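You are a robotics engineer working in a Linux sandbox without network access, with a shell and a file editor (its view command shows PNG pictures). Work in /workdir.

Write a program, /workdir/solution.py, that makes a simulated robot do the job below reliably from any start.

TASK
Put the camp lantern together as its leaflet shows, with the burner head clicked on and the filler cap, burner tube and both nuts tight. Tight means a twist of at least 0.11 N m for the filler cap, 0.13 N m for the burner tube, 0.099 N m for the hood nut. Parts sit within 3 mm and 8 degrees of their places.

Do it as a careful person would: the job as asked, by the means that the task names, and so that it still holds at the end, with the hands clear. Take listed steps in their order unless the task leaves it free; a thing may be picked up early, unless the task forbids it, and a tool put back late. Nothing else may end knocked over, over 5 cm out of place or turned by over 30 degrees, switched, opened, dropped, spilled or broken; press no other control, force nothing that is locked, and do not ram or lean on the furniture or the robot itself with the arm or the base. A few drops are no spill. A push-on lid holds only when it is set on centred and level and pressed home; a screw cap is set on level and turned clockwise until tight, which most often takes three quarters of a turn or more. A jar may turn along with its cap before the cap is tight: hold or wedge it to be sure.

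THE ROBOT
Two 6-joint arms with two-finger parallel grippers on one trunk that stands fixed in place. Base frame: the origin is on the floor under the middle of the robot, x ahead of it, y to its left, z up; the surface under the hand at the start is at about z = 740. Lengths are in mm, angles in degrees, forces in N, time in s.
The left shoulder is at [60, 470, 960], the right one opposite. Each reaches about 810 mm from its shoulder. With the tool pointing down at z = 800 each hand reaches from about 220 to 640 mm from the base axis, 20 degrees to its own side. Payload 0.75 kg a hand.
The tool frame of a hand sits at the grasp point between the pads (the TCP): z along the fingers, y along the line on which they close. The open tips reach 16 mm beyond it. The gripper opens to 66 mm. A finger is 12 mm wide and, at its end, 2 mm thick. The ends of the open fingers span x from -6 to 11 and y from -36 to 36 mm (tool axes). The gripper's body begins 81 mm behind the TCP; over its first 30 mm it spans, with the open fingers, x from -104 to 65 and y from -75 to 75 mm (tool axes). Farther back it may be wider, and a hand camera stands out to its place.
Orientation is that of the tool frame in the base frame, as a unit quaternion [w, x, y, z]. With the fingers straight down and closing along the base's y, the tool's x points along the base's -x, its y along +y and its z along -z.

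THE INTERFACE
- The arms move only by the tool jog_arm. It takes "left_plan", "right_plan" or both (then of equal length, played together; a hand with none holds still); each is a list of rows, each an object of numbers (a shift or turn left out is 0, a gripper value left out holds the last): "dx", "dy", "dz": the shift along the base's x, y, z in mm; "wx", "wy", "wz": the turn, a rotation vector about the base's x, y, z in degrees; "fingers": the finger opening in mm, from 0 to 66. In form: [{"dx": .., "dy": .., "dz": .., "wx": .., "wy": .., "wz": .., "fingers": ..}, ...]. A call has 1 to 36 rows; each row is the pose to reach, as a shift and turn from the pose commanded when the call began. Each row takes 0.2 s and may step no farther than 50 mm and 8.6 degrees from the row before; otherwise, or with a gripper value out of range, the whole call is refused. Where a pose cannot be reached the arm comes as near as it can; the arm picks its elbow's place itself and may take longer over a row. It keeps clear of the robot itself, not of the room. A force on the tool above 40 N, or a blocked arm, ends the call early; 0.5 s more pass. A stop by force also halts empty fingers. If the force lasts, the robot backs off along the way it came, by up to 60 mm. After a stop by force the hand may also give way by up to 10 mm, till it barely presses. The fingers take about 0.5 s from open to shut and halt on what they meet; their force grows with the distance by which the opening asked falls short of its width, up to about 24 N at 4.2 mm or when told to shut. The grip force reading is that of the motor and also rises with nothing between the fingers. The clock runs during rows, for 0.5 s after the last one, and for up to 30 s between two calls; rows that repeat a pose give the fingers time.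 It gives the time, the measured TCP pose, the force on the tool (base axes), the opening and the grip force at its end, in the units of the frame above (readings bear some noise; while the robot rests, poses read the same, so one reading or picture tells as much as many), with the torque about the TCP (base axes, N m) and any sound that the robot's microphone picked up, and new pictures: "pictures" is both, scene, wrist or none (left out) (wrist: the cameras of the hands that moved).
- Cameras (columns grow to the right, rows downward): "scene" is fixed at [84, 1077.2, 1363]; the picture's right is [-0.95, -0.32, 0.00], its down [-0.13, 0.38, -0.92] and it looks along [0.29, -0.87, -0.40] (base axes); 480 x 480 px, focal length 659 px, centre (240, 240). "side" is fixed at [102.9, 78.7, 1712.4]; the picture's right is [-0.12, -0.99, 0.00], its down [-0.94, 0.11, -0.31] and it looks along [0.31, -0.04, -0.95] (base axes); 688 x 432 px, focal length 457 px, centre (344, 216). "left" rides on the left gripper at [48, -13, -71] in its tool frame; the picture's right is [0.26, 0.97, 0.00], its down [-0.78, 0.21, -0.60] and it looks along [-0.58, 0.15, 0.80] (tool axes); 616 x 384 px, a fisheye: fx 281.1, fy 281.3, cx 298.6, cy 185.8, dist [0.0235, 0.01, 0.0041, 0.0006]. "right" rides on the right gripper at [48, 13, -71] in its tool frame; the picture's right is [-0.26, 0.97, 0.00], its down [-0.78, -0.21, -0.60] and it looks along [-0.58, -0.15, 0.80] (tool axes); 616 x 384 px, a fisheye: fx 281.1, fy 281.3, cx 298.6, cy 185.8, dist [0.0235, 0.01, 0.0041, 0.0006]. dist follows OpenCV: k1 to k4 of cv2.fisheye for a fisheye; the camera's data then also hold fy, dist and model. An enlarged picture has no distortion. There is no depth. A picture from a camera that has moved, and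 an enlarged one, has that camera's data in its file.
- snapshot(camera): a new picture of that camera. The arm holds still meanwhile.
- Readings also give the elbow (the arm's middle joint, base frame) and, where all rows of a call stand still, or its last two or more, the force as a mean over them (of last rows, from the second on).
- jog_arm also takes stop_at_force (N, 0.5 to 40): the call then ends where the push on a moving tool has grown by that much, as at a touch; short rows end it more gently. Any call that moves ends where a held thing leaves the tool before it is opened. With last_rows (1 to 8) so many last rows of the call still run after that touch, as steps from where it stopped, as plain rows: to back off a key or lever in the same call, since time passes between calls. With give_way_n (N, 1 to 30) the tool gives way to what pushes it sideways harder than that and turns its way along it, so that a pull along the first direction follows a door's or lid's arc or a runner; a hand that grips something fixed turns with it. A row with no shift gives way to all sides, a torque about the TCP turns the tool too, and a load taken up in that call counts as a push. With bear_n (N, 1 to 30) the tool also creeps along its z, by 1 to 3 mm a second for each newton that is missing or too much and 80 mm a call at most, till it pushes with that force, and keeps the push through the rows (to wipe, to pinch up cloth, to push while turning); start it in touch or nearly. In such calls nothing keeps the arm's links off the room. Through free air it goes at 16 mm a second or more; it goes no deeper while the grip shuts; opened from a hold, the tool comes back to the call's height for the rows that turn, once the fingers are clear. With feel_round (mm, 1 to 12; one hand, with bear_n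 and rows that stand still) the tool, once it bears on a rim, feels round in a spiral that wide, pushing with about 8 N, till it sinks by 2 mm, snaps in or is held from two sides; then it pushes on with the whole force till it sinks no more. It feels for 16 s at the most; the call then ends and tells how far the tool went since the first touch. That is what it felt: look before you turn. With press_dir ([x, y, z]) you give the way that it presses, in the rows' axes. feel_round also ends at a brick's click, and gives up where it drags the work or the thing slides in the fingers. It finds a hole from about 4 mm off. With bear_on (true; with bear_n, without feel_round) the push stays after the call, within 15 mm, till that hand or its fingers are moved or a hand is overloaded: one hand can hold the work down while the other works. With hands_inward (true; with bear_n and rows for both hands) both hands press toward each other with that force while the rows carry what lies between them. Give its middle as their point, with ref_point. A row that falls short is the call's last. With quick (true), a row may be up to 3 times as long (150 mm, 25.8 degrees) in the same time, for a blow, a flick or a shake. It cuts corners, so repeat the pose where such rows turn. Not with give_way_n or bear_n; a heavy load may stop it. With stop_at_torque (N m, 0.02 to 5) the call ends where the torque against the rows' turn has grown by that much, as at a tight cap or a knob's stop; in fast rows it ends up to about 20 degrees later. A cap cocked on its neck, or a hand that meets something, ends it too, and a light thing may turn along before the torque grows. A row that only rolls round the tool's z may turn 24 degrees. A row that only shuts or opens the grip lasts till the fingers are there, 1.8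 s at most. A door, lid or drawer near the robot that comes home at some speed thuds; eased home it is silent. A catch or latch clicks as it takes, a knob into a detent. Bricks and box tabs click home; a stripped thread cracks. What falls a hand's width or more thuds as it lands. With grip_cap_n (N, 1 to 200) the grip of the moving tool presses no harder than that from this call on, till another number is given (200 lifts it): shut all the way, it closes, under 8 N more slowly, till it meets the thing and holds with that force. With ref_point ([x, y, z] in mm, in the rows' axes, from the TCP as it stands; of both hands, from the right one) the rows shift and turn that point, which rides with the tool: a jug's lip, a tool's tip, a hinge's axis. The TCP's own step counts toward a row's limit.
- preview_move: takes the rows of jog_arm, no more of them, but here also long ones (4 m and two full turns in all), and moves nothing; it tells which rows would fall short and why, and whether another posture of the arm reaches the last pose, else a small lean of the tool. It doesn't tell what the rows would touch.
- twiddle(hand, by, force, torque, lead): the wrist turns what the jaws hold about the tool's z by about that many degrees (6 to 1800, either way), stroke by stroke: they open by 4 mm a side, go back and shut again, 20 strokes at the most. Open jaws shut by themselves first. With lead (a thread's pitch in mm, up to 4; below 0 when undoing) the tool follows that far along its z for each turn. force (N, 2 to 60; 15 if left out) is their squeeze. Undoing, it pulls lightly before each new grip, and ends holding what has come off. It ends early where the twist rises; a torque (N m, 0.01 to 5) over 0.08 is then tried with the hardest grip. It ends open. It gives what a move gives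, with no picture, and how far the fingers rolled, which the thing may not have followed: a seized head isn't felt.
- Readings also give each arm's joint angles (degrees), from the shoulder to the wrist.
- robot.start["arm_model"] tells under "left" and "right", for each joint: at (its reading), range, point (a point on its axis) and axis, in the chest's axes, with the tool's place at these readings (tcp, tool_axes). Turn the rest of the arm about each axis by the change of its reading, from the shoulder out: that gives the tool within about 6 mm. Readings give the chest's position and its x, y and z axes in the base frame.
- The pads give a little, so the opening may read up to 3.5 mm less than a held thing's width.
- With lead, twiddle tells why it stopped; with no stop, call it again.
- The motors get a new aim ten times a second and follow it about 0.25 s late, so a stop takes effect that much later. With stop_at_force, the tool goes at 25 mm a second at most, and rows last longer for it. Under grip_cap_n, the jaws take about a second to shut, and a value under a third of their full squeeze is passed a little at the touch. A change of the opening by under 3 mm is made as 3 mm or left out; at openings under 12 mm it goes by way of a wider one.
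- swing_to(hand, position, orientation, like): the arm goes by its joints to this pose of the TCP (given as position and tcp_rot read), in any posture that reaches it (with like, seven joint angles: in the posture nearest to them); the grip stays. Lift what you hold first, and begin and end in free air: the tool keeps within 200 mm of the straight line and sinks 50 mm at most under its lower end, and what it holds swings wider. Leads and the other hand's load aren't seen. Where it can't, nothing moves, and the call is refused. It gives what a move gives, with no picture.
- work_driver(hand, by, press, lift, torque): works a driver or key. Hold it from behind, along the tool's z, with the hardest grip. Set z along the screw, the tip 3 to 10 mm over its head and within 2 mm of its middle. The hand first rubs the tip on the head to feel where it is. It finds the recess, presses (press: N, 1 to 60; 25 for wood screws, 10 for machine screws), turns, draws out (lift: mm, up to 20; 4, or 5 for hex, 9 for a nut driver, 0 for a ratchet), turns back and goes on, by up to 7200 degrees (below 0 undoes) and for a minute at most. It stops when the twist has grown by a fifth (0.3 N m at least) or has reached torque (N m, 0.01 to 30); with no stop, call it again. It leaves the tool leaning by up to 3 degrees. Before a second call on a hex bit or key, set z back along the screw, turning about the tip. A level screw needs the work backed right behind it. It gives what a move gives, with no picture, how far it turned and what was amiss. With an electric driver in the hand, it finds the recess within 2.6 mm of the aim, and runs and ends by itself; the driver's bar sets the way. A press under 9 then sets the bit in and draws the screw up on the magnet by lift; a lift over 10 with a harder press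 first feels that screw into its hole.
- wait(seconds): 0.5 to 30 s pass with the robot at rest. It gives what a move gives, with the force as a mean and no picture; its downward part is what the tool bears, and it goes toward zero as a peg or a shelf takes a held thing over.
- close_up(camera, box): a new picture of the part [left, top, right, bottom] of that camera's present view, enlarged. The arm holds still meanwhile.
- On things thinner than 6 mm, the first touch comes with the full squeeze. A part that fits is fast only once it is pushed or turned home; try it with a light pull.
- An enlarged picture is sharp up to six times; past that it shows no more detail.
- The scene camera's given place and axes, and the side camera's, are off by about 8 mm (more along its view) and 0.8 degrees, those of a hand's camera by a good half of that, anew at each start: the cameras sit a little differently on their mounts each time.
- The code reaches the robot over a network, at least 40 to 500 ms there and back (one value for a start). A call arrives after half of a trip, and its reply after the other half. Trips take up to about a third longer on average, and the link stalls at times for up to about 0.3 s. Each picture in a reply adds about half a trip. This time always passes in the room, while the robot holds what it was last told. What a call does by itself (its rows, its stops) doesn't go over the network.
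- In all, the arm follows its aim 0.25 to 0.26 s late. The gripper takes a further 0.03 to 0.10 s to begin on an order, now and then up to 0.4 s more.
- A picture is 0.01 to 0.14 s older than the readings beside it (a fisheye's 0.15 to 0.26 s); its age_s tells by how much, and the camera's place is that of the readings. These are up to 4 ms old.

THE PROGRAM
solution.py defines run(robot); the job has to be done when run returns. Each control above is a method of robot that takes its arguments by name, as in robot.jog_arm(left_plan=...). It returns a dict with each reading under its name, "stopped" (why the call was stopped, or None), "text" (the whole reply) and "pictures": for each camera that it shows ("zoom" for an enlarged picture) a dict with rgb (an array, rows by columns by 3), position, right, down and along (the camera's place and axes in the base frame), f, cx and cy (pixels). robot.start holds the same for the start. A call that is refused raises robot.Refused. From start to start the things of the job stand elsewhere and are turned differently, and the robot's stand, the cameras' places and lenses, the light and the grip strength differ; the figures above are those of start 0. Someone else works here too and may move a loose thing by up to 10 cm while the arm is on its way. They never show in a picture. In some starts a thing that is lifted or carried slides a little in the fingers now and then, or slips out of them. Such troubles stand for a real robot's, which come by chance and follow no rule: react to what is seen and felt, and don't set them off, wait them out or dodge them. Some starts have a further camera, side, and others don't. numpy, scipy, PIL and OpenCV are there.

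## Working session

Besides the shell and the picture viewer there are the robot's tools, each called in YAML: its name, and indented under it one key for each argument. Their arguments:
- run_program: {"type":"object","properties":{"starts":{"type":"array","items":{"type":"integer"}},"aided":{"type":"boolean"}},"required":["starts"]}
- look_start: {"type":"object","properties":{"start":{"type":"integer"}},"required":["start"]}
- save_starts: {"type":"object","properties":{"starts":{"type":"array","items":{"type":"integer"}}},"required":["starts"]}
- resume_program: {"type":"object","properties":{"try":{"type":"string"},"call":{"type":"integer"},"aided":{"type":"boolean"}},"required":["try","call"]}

Start 0 reads:
time: 0.0
left_position: [321.8, 149.3, 1054.2]
left_tcp_rot: [-0.003, 0.0, 1.0, 0.005]
left_contact_force: [-0.4, 0.4, -0.4]
left_torque: [0.0, 0.0, -0.07]
left_finger_gap: 65.9
left_grip_force: 0.1
left_joint angles: [50.8, 11.3, 0.0, 76.6, 0.0, 92.9, 50.7]
left_elbow: [134.0, 379.0, 1243.0]
right_position: [275.1, -90.6, 1085.9]
right_tcp_rot: [-0.004, -0.001, 1.0, -0.005]
right_contact_force: [0.5, 0.7, 0.2]
right_torque: [0.02, -0.01, 0.02]
right_finger_gap: 65.9
right_grip_force: 0.0
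right_joint angles: [60.4, 16.8, 0.0, 62.5, 0.1, 101.4, 60.3]
right_elbow: [131.0, -345.0, 1229.7]
chest position: [-0.1, 0.1, 960.0]
chest axes: [[1.0, 0.0004, 0.0], [-0.0004, 1.0, 0.0], [0.0, 0.0, 1.0]]
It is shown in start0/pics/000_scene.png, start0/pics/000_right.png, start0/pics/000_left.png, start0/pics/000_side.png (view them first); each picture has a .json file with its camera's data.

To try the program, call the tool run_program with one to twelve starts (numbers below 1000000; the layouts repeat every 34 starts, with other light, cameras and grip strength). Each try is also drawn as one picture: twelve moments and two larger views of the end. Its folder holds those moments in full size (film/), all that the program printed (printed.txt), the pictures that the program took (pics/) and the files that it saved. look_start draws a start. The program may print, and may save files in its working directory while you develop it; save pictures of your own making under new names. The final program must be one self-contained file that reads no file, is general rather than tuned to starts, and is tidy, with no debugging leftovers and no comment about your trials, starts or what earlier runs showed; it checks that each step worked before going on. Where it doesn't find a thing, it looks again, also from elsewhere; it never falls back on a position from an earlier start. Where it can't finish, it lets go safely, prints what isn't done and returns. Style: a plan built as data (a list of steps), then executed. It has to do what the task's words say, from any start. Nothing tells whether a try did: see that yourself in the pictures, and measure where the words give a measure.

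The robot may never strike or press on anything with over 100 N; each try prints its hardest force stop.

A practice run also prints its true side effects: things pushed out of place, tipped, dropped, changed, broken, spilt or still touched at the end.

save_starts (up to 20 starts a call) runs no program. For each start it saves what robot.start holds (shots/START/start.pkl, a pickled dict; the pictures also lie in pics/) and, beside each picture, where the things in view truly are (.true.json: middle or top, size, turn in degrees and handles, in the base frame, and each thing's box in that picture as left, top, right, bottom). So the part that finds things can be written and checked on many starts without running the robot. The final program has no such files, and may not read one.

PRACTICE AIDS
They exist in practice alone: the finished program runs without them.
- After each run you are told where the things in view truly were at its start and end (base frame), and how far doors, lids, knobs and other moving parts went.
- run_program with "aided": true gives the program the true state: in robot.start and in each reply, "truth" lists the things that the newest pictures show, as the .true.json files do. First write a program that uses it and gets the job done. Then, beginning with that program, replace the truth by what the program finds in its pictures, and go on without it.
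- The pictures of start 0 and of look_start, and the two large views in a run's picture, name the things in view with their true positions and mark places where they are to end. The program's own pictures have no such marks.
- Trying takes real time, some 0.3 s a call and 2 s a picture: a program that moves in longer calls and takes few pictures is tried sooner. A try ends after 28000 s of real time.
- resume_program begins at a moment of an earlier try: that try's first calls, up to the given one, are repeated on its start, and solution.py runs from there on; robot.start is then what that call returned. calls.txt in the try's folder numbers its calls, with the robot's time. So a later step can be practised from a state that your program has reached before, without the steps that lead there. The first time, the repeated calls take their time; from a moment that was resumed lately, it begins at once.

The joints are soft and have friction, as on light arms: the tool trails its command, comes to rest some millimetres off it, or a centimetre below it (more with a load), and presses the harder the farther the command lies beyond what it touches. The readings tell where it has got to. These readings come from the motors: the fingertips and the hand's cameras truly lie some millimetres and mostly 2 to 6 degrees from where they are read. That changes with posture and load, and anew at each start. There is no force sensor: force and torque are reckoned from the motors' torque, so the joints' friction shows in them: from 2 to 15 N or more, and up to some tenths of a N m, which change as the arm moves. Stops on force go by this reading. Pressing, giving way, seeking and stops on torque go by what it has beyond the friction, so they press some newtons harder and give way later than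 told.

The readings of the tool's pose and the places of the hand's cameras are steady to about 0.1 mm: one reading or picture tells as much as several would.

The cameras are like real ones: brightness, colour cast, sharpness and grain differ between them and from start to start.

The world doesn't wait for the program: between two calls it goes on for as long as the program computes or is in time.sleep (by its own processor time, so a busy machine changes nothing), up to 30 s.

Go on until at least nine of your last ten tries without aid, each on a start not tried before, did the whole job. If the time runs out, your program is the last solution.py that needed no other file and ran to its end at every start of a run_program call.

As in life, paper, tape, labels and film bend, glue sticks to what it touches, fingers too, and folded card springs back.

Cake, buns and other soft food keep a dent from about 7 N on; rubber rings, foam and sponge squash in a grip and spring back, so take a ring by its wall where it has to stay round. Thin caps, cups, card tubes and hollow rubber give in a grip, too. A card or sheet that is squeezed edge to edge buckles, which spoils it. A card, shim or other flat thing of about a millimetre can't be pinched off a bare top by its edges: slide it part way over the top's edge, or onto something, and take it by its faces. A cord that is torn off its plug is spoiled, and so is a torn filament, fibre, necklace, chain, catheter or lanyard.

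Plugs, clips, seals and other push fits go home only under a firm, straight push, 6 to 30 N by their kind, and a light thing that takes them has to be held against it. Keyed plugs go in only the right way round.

```bash
cd /workdir; ls -laR . | head -50; cat start0/pics/*.json; nproc; free -g; python3 -c "import cv2, scipy, numpy; print(cv2.__version__, scipy.__version__, numpy.__version__)"; python3 --version; pip list 2>/dev/null
```

```text
.:
total 16
drwxr-xr-x  4 agent agent 4096 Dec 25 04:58 .
drwxr-xr-x 22 root  root  4096 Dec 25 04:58 ..
drwxr-xr-x  2 agent agent 4096 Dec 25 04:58 pics
drwxr-xr-x  3 agent agent 4096 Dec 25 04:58 start0

./pics:
total 8
drwxr-xr-x 2 agent agent 4096 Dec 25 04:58 .
drwxr-xr-x 4 agent agent 4096 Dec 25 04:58 ..

./start0:
total 12
drwxr-xr-x 3 agent agent 4096 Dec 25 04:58 .
drwxr-xr-x 4 agent agent 4096 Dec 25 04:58 ..
drwxr-xr-x 2 agent agent 4096 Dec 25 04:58 pics

./start0/pics:
total 1512
drwxr-xr-x 2 agent agent   4096 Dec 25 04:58 .
drwxr-xr-x 3 agent agent   4096 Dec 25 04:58 ..
-rw-r--r-- 1 agent agent    269 Jan  1  1970 000_left.json
-rw-r--r-- 1 agent agent 343884 Jan  1  1970 000_left.png
-rw-r--r-- 1 agent agent    269 Jan  1  1970 000_right.json
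-rw-r--r-- 1 agent agent 321836 Jan  1  1970 000_right.png
-rw-r--r-- 1 agent agent    197 Jan  1  1970 000_scene.json
-rw-r--r-- 1 agent agent 393174 Jan  1  1970 000_scene.png
-rw-r--r-- 1 agent agent    196 Jan  1  1970 000_side.json
-rw-r--r-- 1 agent agent 462015 Jan  1  1970 000_side.png
{"position": [273.8, 135.1, 1125.5], "right": [-0.2559, 0.9667, 0.0117], "down": [0.7816, 0.1997, 0.5909], "along": [0.5688, 0.1602, -0.8067], "f": 281.1, "cx": 298.6, "cy": 185.8, "fy": 281.3, "dist": [0.0235, 0.01, 0.0041, 0.0006], "model": "fisheye", "age_s": 0.244}{"position": [227.4, -76.8, 1157.7], "right": [0.2545, 0.967, -0.0131], "down": [0.7812, -0.1976, 0.5923], "along": [0.5702, -0.161, -0.8056], "f": 281.1, "cx": 298.6, "cy": 185.8, "fy": 281.3, "dist": [0.0235, 0.01, 0.0041, 0.0006], "model": "fisheye", "age_s": 0.209}{"position": [84.0, 1077.2, 1363.0], "right": [-0.9483, -0.3174, 0.0], "down": [-0.1275, 0.3808, -0.9158], "along": [0.2907, -0.8685, -0.4016], "f": 659.4, "cx": 240.0, "cy": 240.0, "age_s": 0.094}{"position": [102.9, 78.7, 1712.4], "right": [-0.1159, -0.9933, 0.0], "down": [-0.9429, 0.1101, -0.3144], "along": [0.3123, -0.0365, -0.9493], "f": 457.4, "cx": 344.0, "cy": 216.0, "age_s": 0.082}2
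               total        used        free      shared  buff/cache   available
Mem:               3           0           3           0           0           3
Swap:              0           0           0
4.12.0 1.16.1 2.3.5
Python 3.13.15
```

View /workdir/start0/pics/000_scene.png

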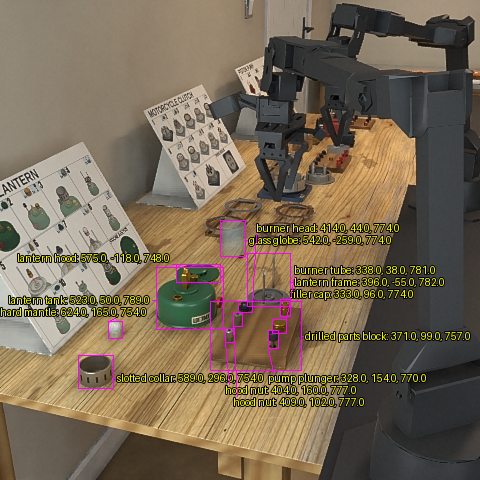

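View /workdir/start0/pics/000_side.png

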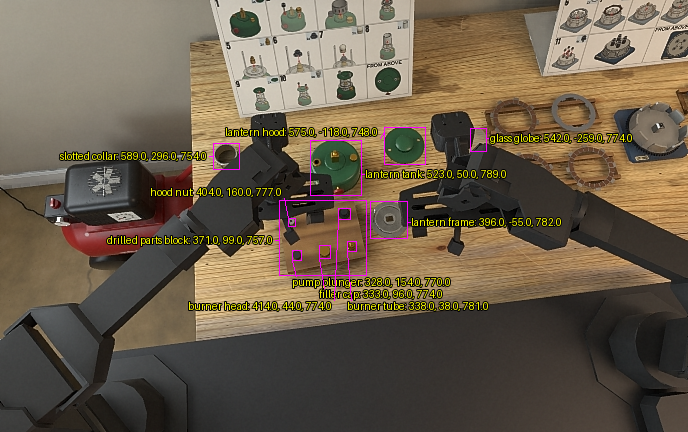

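View /workdir/start0/pics/000_left.png

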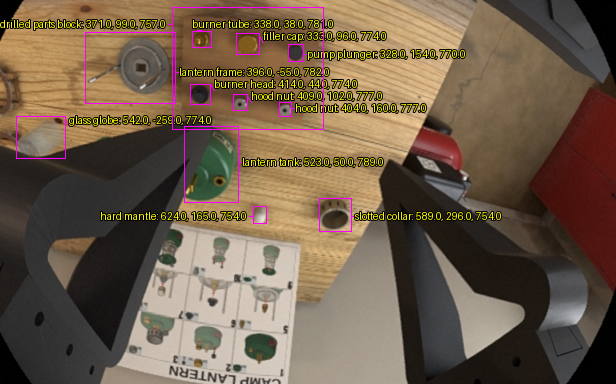

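View /workdir/start0/pics/000_right.png

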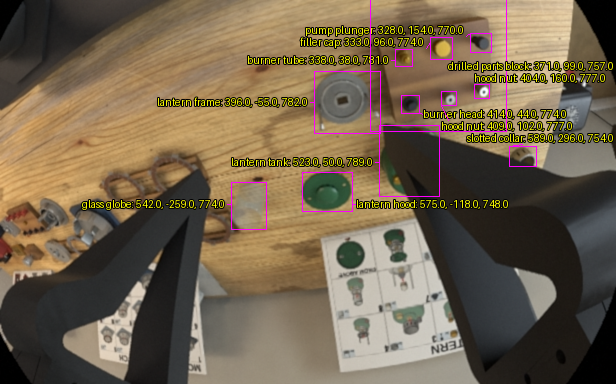

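save_starts:
  starts: [0,1,2,3,4,5,6,7,8,9,10,11,12,13,14,15,16,17,18,19]

```text
shots/0: start.pkl, pics/000_scene.true.json, pics/000_right.true.json, pics/000_left.true.json, pics/000_side.true.json
shots/1: start.pkl, pics/000_scene.true.json, pics/000_right.true.json, pics/000_left.true.json, pics/000_side.true.json
shots/2: start.pkl, pics/000_scene.true.json, pics/000_right.true.json, pics/000_left.true.json, pics/000_side.true.json
shots/3: start.pkl, pics/000_scene.true.json, pics/000_right.true.json, pics/000_left.true.json, pics/000_side.true.json
shots/4: start.pkl, pics/000_scene.true.json, pics/000_right.true.json, pics/000_left.true.json, pics/000_side.true.json
shots/5: start.pkl, pics/000_scene.true.json, pics/000_right.true.json, pics/000_left.true.json, pics/000_side.true.json
shots/6: start.pkl, pics/000_scene.true.json, pics/000_right.true.json, pics/000_left.true.json, pics/000_side.true.json
shots/7: start.pkl, pics/000_scene.true.json, pics/000_right.true.json, pics/000_left.true.json, pics/000_side.true.json
shots/8: start.pkl, pics/000_scene.true.json, pics/000_right.true.json, pics/000_left.true.json, pics/000_side.true.json
shots/9: start.pkl, pics/000_scene.true.json, pics/000_right.true.json, pics/000_left.true.json, pics/000_side.true.json
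shots/10: start.pkl, pics/000_scene.true.json, pics/000_right.true.json, pics/000_left.true.json, pics/000_side.true.json
shots/11: start.pkl, pics/000_scene.true.json, pics/000_right.true.json, pics/000_left.true.json, pics/000_side.true.json
shots/12: start.pkl, pics/000_scene.true.json, pics/000_right.true.json, pics/000_left.true.json, pics/000_side.true.json
shots/13: start.pkl, pics/000_scene.true.json, pics/000_right.true.json, pics/000_left.true.json, pics/000_side.true.json
shots/14: start.pkl, pics/000_scene.true.json, pics/000_right.true.json, pics/000_left.true.json, pics/000_side.true.json
shots/15: start.pkl, pics/000_scene.true.json, pics/000_right.true.json, pics/000_left.true.json, pics/000_side.true.json
shots/16: start.pkl, pics/000_scene.true.json, pics/000_right.true.json, pics/000_left.true.json, pics/000_side.true.json
shots/17: start.pkl, pics/000_scene.true.json, pics/000_right.true.json, pics/000_left.true.json, pics/000_side.true.json
shots/18: start.pkl, pics/000_scene.true.json, pics/000_right.true.json, pics/000_left.true.json, pics/000_side.true.json
shots/19: start.pkl, pics/000_scene.true.json, pics/000_right.true.json, pics/000_left.true.json, pics/000_side.true.json
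```

```bash
cd /workdir; ls -R shots/0 shots/1; for f in shots/0/pics/*.true.json; do echo $f; cat $f; echo; done; python3 -c "
import pickle
d=pickle.load(open('shots/0/start.pkl','rb'))
for k,v in d.items():
    if k=='pictures':
        for c,p in v.items(): print(c,{a:(b if a!='rgb' else b.shape) for a,b in p.items()})
    else: print(k,':',v)
"
```

```text
shots/0:
pics
start.pkl

shots/0/pics:
000_left.json
000_left.png
000_left.true.json
000_right.json
000_right.png
000_right.true.json
000_scene.json
000_scene.png
000_scene.true.json
000_side.json
000_side.png
000_side.true.json

shots/1:
pics
start.pkl

shots/1/pics:
000_left.json
000_left.png
000_left.true.json
000_right.json
000_right.png
000_right.true.json
000_scene.json
000_scene.png
000_scene.true.json
000_side.json
000_side.png
000_side.true.json
shots/0/pics/000_left.true.json
{"time_s": 0.0, "things": [{"name": "pump plunger", "centre": [328.0, 154.0, 770.0], "size": [18.0, 18.0, 50.0], "yaw": -85.0, "tilt": 0, "foot_top_z": [745.0, 795.0], "box": [288, 44, 303, 61]}, {"name": "slotted collar", "centre": [589.0, 296.0, 754.0], "size": [54.0, 54.0, 28.0], "yaw": -55.0, "tilt": 0, "foot_top_z": [740.0, 768.0], "box": [319, 198, 351, 231]}, {"name": "lantern frame", "centre": [396.0, -55.0, 782.0], "size": [84.0, 84.0, 85.0], "yaw": -89.0, "tilt": 0, "foot_top_z": [740.0, 825.0], "box": [85, 32, 175, 103]}, {"name": "hard mantle", "centre": [624.0, 165.0, 754.0], "size": [24.0, 24.0, 27.0], "yaw": -100.0, "tilt": 0, "foot_top_z": [740.0, 767.0], "box": [253, 206, 266, 223]}, {"name": "glass globe", "centre": [542.0, -259.0, 774.0], "size": [58.0, 58.0, 68.0], "yaw": -75.0, "tilt": 0, "foot_top_z": [740.0, 808.0], "box": [16, 116, 65, 158]}, {"name": "lantern hood", "centre": [575.0, -118.0, 748.0], "size":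 [94.0, 94.0, 16.0], "yaw": -76.0, "tilt": 0, "foot_top_z": [740.0, 756.0]}, {"name": "filler cap", "centre": [333.0, 96.0, 774.0], "size": [24.0, 24.0, 14.0], "yaw": -85.0, "tilt": 0, "foot_top_z": [767.0, 781.0], "box": [236, 33, 259, 54]}, {"name": "burner tube", "centre": [338.0, 38.0, 781.0], "size": [18.0, 18.0, 28.0], "yaw": -85.0, "tilt": 0, "foot_top_z": [767.0, 795.0], "box": [192, 31, 211, 47]}, {"name": "burner head", "centre": [414.0, 44.0, 774.0], "size": [26.0, 26.0, 14.0], "yaw": -85.0, "tilt": 0, "foot_top_z": [767.0, 781.0], "box": [190, 84, 210, 104]}, {"name": "hood nut", "centre": [404.0, 160.0, 777.0], "size": [16.0, 15.0, 21.0], "yaw": -85.0, "tilt": 0, "foot_top_z": [767.0, 788.0], "box": [279, 102, 291, 116]}, {"name": "hood nut", "centre": [409.0, 102.0, 777.0], "size": [16.0, 15.0, 21.0], "yaw": -85.0, "tilt": 0, "foot_top_z": [767.0, 788.0], "box": [233, 94, 247, 110]}, {"name": "drilled parts block", "centre": [371.0, 99.0, 757.0], "size": [170.0, 130.0, 34.0], "yaw": -85.0, "tilt": 0, "foot_top_z": [740.0, 774.0], "box": [172, 7, 323, 129]}, {"name": "lantern tank", "centre": [523.0, 50.0, 789.0], "size": [116.0, 130.0, 98.0], "yaw": -90.0, "tilt": 0, "foot_top_z": [740.0, 838.0], "box": [184, 126, 238, 202]}]}
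shots/0/pics/000_right.true.json
{"time_s": 0.0, "things": [{"name": "pump plunger", "centre": [328.0, 154.0, 770.0], "size": [18.0, 18.0, 50.0], "yaw": -85.0, "tilt": 0, "foot_top_z": [745.0, 795.0], "box": [470, 33, 491, 52]}, {"name": "slotted collar", "centre": [589.0, 296.0, 754.0], "size": [54.0, 54.0, 28.0], "yaw": -55.0, "tilt": 0, "foot_top_z": [740.0, 768.0], "box": [509, 146, 536, 166]}, {"name": "lantern frame", "centre": [396.0, -55.0, 782.0], "size": [84.0, 84.0, 85.0], "yaw": -89.0, "tilt": 0, "foot_top_z": [740.0, 825.0], "box": [314, 71, 380, 133]}, {"name": "hard mantle", "centre": [624.0, 165.0, 754.0], "size": [24.0, 24.0, 27.0], "yaw": -100.0, "tilt": 0, "foot_top_z": [740.0, 767.0]}, {"name": "glass globe", "centre": [542.0, -259.0, 774.0], "size": [58.0, 58.0, 68.0], "yaw": -75.0, "tilt": 0, "foot_top_z": [740.0, 808.0], "box": [231, 182, 266, 229]}, {"name": "lantern hood", "centre": [575.0, -118.0, 748.0], "size": [94.0, 94.0, 16.0], "yaw": -76.0, "tilt": 0, "foot_top_z": [740.0, 756.0], "box": [302, 172, 352, 211]}, {"name": "filler cap", "centre": [333.0, 96.0, 774.0], "size": [24.0, 24.0, 14.0], "yaw": -85.0, "tilt": 0, "foot_top_z": [767.0, 781.0], "box": [430, 37, 452, 59]}, {"name": "burner tube", "centre": [338.0, 38.0, 781.0], "size": [18.0, 18.0, 28.0], "yaw": -85.0, "tilt": 0, "foot_top_z": [767.0, 795.0], "box": [395, 49, 412, 66]}, {"name": "burner head", "centre": [414.0, 44.0, 774.0], "size": [26.0, 26.0, 14.0], "yaw": -85.0, "tilt": 0, "foot_top_z": [767.0, 781.0], "box": [401, 95, 419, 113]}, {"name": "hood nut", "centre": [404.0, 160.0, 777.0], "size": [16.0, 15.0, 21.0], "yaw": -85.0, "tilt": 0, "foot_top_z": [767.0, 788.0], "box": [474, 84, 489, 98]}, {"name": "hood nut", "centre": [409.0, 102.0, 777.0], "size": [16.0, 15.0, 21.0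], "yaw": -85.0, "tilt": 0, "foot_top_z": [767.0, 788.0], "box": [441, 91, 456, 105]}, {"name": "drilled parts block", "centre": [371.0, 99.0, 757.0], "size": [170.0, 130.0, 34.0], "yaw": -85.0, "tilt": 0, "foot_top_z": [740.0, 774.0], "box": [370, -2, 506, 131]}, {"name": "lantern tank", "centre": [523.0, 50.0, 789.0], "size": [116.0, 130.0, 98.0], "yaw": -90.0, "tilt": 0, "foot_top_z": [740.0, 838.0], "box": [379, 125, 439, 196]}]}
shots/0/pics/000_scene.true.json
{"time_s": 0.0, "things": [{"name": "pump plunger", "centre": [328.0, 154.0, 770.0], "size": [18.0, 18.0, 50.0], "yaw": -85.0, "tilt": 0, "foot_top_z": [745.0, 795.0], "box": [268, 330, 278, 348]}, {"name": "slotted collar", "centre": [589.0, 296.0, 754.0], "size": [54.0, 54.0, 28.0], "yaw": -55.0, "tilt": 0, "foot_top_z": [740.0, 768.0], "box": [78, 355, 113, 388]}, {"name": "lantern frame", "centre": [396.0, -55.0, 782.0], "size": [84.0, 84.0, 85.0], "yaw": -89.0, "tilt": 0, "foot_top_z": [740.0, 825.0], "box": [247, 253, 290, 306]}, {"name": "hard mantle", "centre": [624.0, 165.0, 754.0], "size": [24.0, 24.0, 27.0], "yaw": -100.0, "tilt": 0, "foot_top_z": [740.0, 767.0], "box": [108, 321, 122, 338]}, {"name": "glass globe", "centre": [542.0, -259.0, 774.0], "size": [58.0, 58.0, 68.0], "yaw": -75.0, "tilt": 0, "foot_top_z": [740.0, 808.0], "box": [220, 220, 245, 256]}, {"name": "lantern hood", "centre": [575.0, -118.0, 748.0], "size": [94.0, 94.0, 16.0], "yaw": -76.0, "tilt": 0, "foot_top_z": [740.0, 756.0], "box": [176, 264, 220, 282]}, {"name": "filler cap", "centre": [333.0, 96.0, 774.0], "size": [24.0, 24.0, 14.0], "yaw": -85.0, "tilt": 0, "foot_top_z": [767.0, 781.0], "box": [272, 319, 286, 333]}, {"name": "burner tube", "centre": [338.0, 38.0, 781.0], "size": [18.0, 18.0, 28.0], "yaw": -85.0, "tilt":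 0, "foot_top_z": [767.0, 795.0], "box": [280, 299, 290, 316]}, {"name": "burner head", "centre": [414.0, 44.0, 774.0], "size": [26.0, 26.0, 14.0], "yaw": -85.0, "tilt": 0, "foot_top_z": [767.0, 781.0], "box": [238, 301, 252, 312]}, {"name": "hood nut", "centre": [404.0, 160.0, 777.0], "size": [16.0, 15.0, 21.0], "yaw": -85.0, "tilt": 0, "foot_top_z": [767.0, 788.0], "box": [225, 328, 234, 342]}, {"name": "hood nut", "centre": [409.0, 102.0, 777.0], "size": [16.0, 15.0, 21.0], "yaw": -85.0, "tilt": 0, "foot_top_z": [767.0, 788.0], "box": [233, 312, 242, 326]}, {"name": "drilled parts block", "centre": [371.0, 99.0, 757.0], "size": [170.0, 130.0, 34.0], "yaw": -85.0, "tilt": 0, "foot_top_z": [740.0, 774.0], "box": [210, 301, 301, 370]}, {"name": "lantern tank", "centre": [523.0, 50.0, 789.0], "size": [116.0, 130.0, 98.0], "yaw": -90.0, "tilt": 0, "foot_top_z": [740.0, 838.0], "box": [156, 267, 223, 329]}]}
shots/0/pics/000_side.true.json
{"time_s": 0.0, "things": [{"name": "pump plunger", "centre": [328.0, 154.0, 770.0], "size": [18.0, 18.0, 50.0], "yaw": -85.0, "tilt": 0, "foot_top_z": [745.0, 795.0], "box": [292, 250, 301, 260]}, {"name": "slotted collar", "centre": [589.0, 296.0, 754.0], "size": [54.0, 54.0, 28.0], "yaw": -55.0, "tilt": 0, "foot_top_z": [740.0, 768.0], "box": [213, 143, 239, 169]}, {"name": "lantern frame", "centre": [396.0, -55.0, 782.0], "size": [84.0, 84.0, 85.0], "yaw": -89.0, "tilt": 0, "foot_top_z": [740.0, 825.0], "box": [370, 201, 407, 238]}, {"name": "hard mantle", "centre": [624.0, 165.0, 754.0], "size": [24.0, 24.0, 27.0], "yaw": -100.0, "tilt": 0, "foot_top_z": [740.0, 767.0]}, {"name": "glass globe", "centre": [542.0, -259.0, 774.0], "size": [58.0, 58.0, 68.0], "yaw": -75.0, "tilt": 0, "foot_top_z": [740.0, 808.0], "box": [470, 128, 486, 151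]}, {"name": "lantern hood", "centre": [575.0, -118.0, 748.0], "size": [94.0, 94.0, 16.0], "yaw": -76.0, "tilt": 0, "foot_top_z": [740.0, 756.0], "box": [384, 127, 425, 164]}, {"name": "filler cap", "centre": [333.0, 96.0, 774.0], "size": [24.0, 24.0, 14.0], "yaw": -85.0, "tilt": 0, "foot_top_z": [767.0, 781.0], "box": [319, 245, 330, 258]}, {"name": "burner tube", "centre": [338.0, 38.0, 781.0], "size": [18.0, 18.0, 28.0], "yaw": -85.0, "tilt": 0, "foot_top_z": [767.0, 795.0], "box": [347, 241, 356, 251]}, {"name": "burner head", "centre": [414.0, 44.0, 774.0], "size": [26.0, 26.0, 14.0], "yaw": -85.0, "tilt": 0, "foot_top_z": [767.0, 781.0], "box": [338, 208, 350, 219]}, {"name": "hood nut", "centre": [404.0, 160.0, 777.0], "size": [16.0, 15.0, 21.0], "yaw": -85.0, "tilt": 0, "foot_top_z": [767.0, 788.0], "box": [288, 218, 295, 226]}, {"name": "hood nut", "centre": [409.0, 102.0, 777.0], "size": [16.0, 15.0, 21.0], "yaw": -85.0, "tilt": 0, "foot_top_z": [767.0, 788.0]}, {"name": "drilled parts block", "centre": [371.0, 99.0, 757.0], "size": [170.0, 130.0, 34.0], "yaw": -85.0, "tilt": 0, "foot_top_z": [740.0, 774.0], "box": [279, 200, 366, 275]}, {"name": "lantern tank", "centre": [523.0, 50.0, 789.0], "size": [116.0, 130.0, 98.0], "yaw": -90.0, "tilt": 0, "foot_top_z": [740.0, 838.0], "box": [310, 140, 361, 195]}]}
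stopped : None
text : time: 0.0
left_position: [321.8, 149.3, 1054.2]
left_tcp_rot: [-0.003, 0.0, 1.0, 0.005]
left_contact_force: [-0.4, 0.4, -0.4]
left_torque: [0.0, 0.0, -0.07]
left_finger_gap: 65.9
left_grip_force: 0.1
left_joint angles: [50.8, 11.3, 0.0, 76.6, 0.0, 92.9, 50.7]
left_elbow: [134.0, 379.0, 1243.0]
right_position: [275.1, -90.6, 1085.9]
right_tcp_rot: [-0.004, -0.001, 1.0, -0.005]
right_contact_force: [0.5, 0.7, 0.2]
right_torque: [0.02, -0.01, 0.02]
right_finger_gap: 65.9
right_grip_force: 0.0
right_joint angles: [60.4, 16.8, 0.0, 62.5, 0.1, 101.4, 60.3]
right_elbow: [131.0, -345.0, 1229.7]
chest position: [-0.1, 0.1, 960.0]
chest axes: [[1.0, 0.0004, 0.0], [-0.0004, 1.0, 0.0], [0.0, 0.0, 1.0]]
time : 0.0
left_position : [321.8, 149.3, 1054.2]
left_tcp_rot : [-0.003, 0.0, 1.0, 0.005]
left_contact_force : [-0.4, 0.4, -0.4]
left_torque : [0.0, 0.0, -0.07]
left_finger_gap : 65.9
left_grip_force : 0.1
left_joint angles : [50.8, 11.3, 0.0, 76.6, 0.0, 92.9, 50.7]
left_elbow : [134.0, 379.0, 1243.0]
right_position : [275.1, -90.6, 1085.9]
right_tcp_rot : [-0.004, -0.001, 1.0, -0.005]
right_contact_force : [0.5, 0.7, 0.2]
right_torque : [0.02, -0.01, 0.02]
right_finger_gap : 65.9
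right_grip_force : 0.0
right_joint angles : [60.4, 16.8, 0.0, 62.5, 0.1, 101.4, 60.3]
right_elbow : [131.0, -345.0, 1229.7]
chest position : [-0.1, 0.1, 960.0]
chest axes : [[1.0, 0.0004, 0.0], [-0.0004, 1.0, 0.0], [0.0, 0.0, 1.0]]
scene {'position': array([  84. , 1077.2, 1363. ]), 'right': array([-0.9483, -0.3174,  0.    ]), 'down': array([-0.1275,  0.3808, -0.9158]), 'along': array([ 0.2907, -0.8685, -0.4016]), 'f': 659.4, 'cx': 240.0, 'cy': 240.0, 'age_s': 0.094, 'rgb': (480, 480, 3)}
right {'position': array([ 227.4,  -76.8, 1157.7]), 'right': array([ 0.2545,  0.967 , -0.0131]), 'down': array([ 0.7812, -0.1976,  0.5923]), 'along': array([ 0.5702, -0.161 , -0.8056]), 'f': 281.1, 'cx': 298.6, 'cy': 185.8, 'fy': 281.3, 'dist': array([0.0235, 0.01  , 0.0041, 0.0006]), 'model': 'fisheye', 'age_s': 0.209, 'rgb': (384, 616, 3)}
left {'position': array([ 273.8,  135.1, 1125.5]), 'right': array([-0.2559,  0.9667,  0.0117]), 'down': array([0.7816, 0.1997, 0.5909]), 'along': array([ 0.5688,  0.1602, -0.8067]), 'f': 281.1, 'cx': 298.6, 'cy': 185.8, 'fy': 281.3, 'dist': array([0.0235, 0.01  , 0.0041, 0.0006]), 'model': 'fisheye', 'age_s': 0.244, 'rgb': (384, 616, 3)}
side {'position': array([ 102.9,   78.7, 1712.4]), 'right': array([-0.1159, -0.9933,  0.    ]), 'down': array([-0.9429,  0.1101, -0.3144]), 'along': array([ 0.3123, -0.0365, -0.9493]), 'f': 457.4, 'cx': 344.0, 'cy': 216.0, 'age_s': 0.082, 'rgb': (432, 688, 3)}
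arm_model : {'left': {'at': [50.81, 11.26, 0.0, 76.57, 0.02, 92.94, 50.75], 'range': [[-175.0, 175.0], [-104.0, 70.0], [0.0, 0.0], [2.0, 178.0], [-175.0, 175.0], [-105.0, 126.0], [-175.0, 175.0]], 'point': [[60.0, 470.0, -48.0], [60.0, 470.0, 0.0], [60.0, 470.0, 0.0], [133.9, 379.4, 282.6], [260.2, 224.5, 290.2], [323.4, 147.0, 294.0], [322.5, 148.1, 189.3]], 'axis': [[0.0, 0.0, -1.0], [0.775, 0.632, 0.0], [0.0, 0.0, 0.0], [0.775, 0.632, 0.0], [-0.6315, 0.7744, -0.038], [0.775, 0.6319, -0.0003], [0.0086, -0.0101, 0.9999]], 'slides': [False, False, False, False, False, False, False], 'tcp': [321.7, 149.0, 94.3], 'tool_axes': [[-1.0, 0.0002, 0.0078], [0.0003, 0.9999, 0.0101], [-0.0078, 0.0101, -0.9999]]}, 'right': {'at': [60.41, 16.82, 0.0, 62.47, 0.07, 101.43, 60.32], 'range': [[-175.0, 175.0], [-104.0, 70.0], [0.0, 0.0], [2.0, 178.0], [-175.0, 175.0], [-105.0, 126.0], [-175.0, 175.0]], 'point': [[60.0, -470.0, -48.1], [60.0, -470.0, 0.0], [60.0, -470.0, 0.0], [131.0, -344.9, 269.9], [228.1, -174.0, 307.1], [276.6, -88.6, 325.7], [275.8, -89.7, 220.9]], 'axis': [[0.0, 0.0, 1.0], [-0.8696, 0.4938, 0.0], [0.0, 0.0, 0.0], [-0.8696, 0.4938, 0.0], [0.4852, 0.8544, 0.1858], [-0.8697, 0.4936, 0.0012], [-0.0072, -0.0104, -0.9999]], 'slides': [False, False, False, False, False, False, False], 'tcp': [275.2, -90.7, 125.9], 'tool_axes': [[-1.0, -0.001, 0.0065], [-0.0011, 0.9999, -0.0104], [-0.0064, -0.0104, -0.9999]]}}
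```

save_starts:
  starts: [20,21,22,23,24,25,26,27,28,29,30,31,32,33]

```text
shots/20: start.pkl, pics/000_scene.true.json, pics/000_right.true.json, pics/000_left.true.json, pics/000_side.true.json
shots/21: start.pkl, pics/000_scene.true.json, pics/000_right.true.json, pics/000_left.true.json, pics/000_side.true.json
shots/22: start.pkl, pics/000_scene.true.json, pics/000_right.true.json, pics/000_left.true.json, pics/000_side.true.json
shots/23: start.pkl, pics/000_scene.true.json, pics/000_right.true.json, pics/000_left.true.json, pics/000_side.true.json
shots/24: start.pkl, pics/000_scene.true.json, pics/000_right.true.json, pics/000_left.true.json, pics/000_side.true.json
shots/25: start.pkl, pics/000_scene.true.json, pics/000_right.true.json, pics/000_left.true.json, pics/000_side.true.json
shots/26: start.pkl, pics/000_scene.true.json, pics/000_right.true.json, pics/000_left.true.json, pics/000_side.true.json
shots/27: start.pkl, pics/000_scene.true.json, pics/000_right.true.json, pics/000_left.true.json, pics/000_side.true.json
shots/28: start.pkl, pics/000_scene.true.json, pics/000_right.true.json, pics/000_left.true.json, pics/000_side.true.json
shots/29: start.pkl, pics/000_scene.true.json, pics/000_right.true.json, pics/000_left.true.json, pics/000_side.true.json
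shots/30: start.pkl, pics/000_scene.true.json, pics/000_right.true.json, pics/000_left.true.json, pics/000_side.true.json
shots/31: start.pkl, pics/000_scene.true.json, pics/000_right.true.json, pics/000_left.true.json, pics/000_side.true.json
shots/32: start.pkl, pics/000_scene.true.json, pics/000_right.true.json, pics/000_left.true.json, pics/000_side.true.json
shots/33: start.pkl, pics/000_scene.true.json, pics/000_right.true.json, pics/000_left.true.json, pics/000_side.true.json
```

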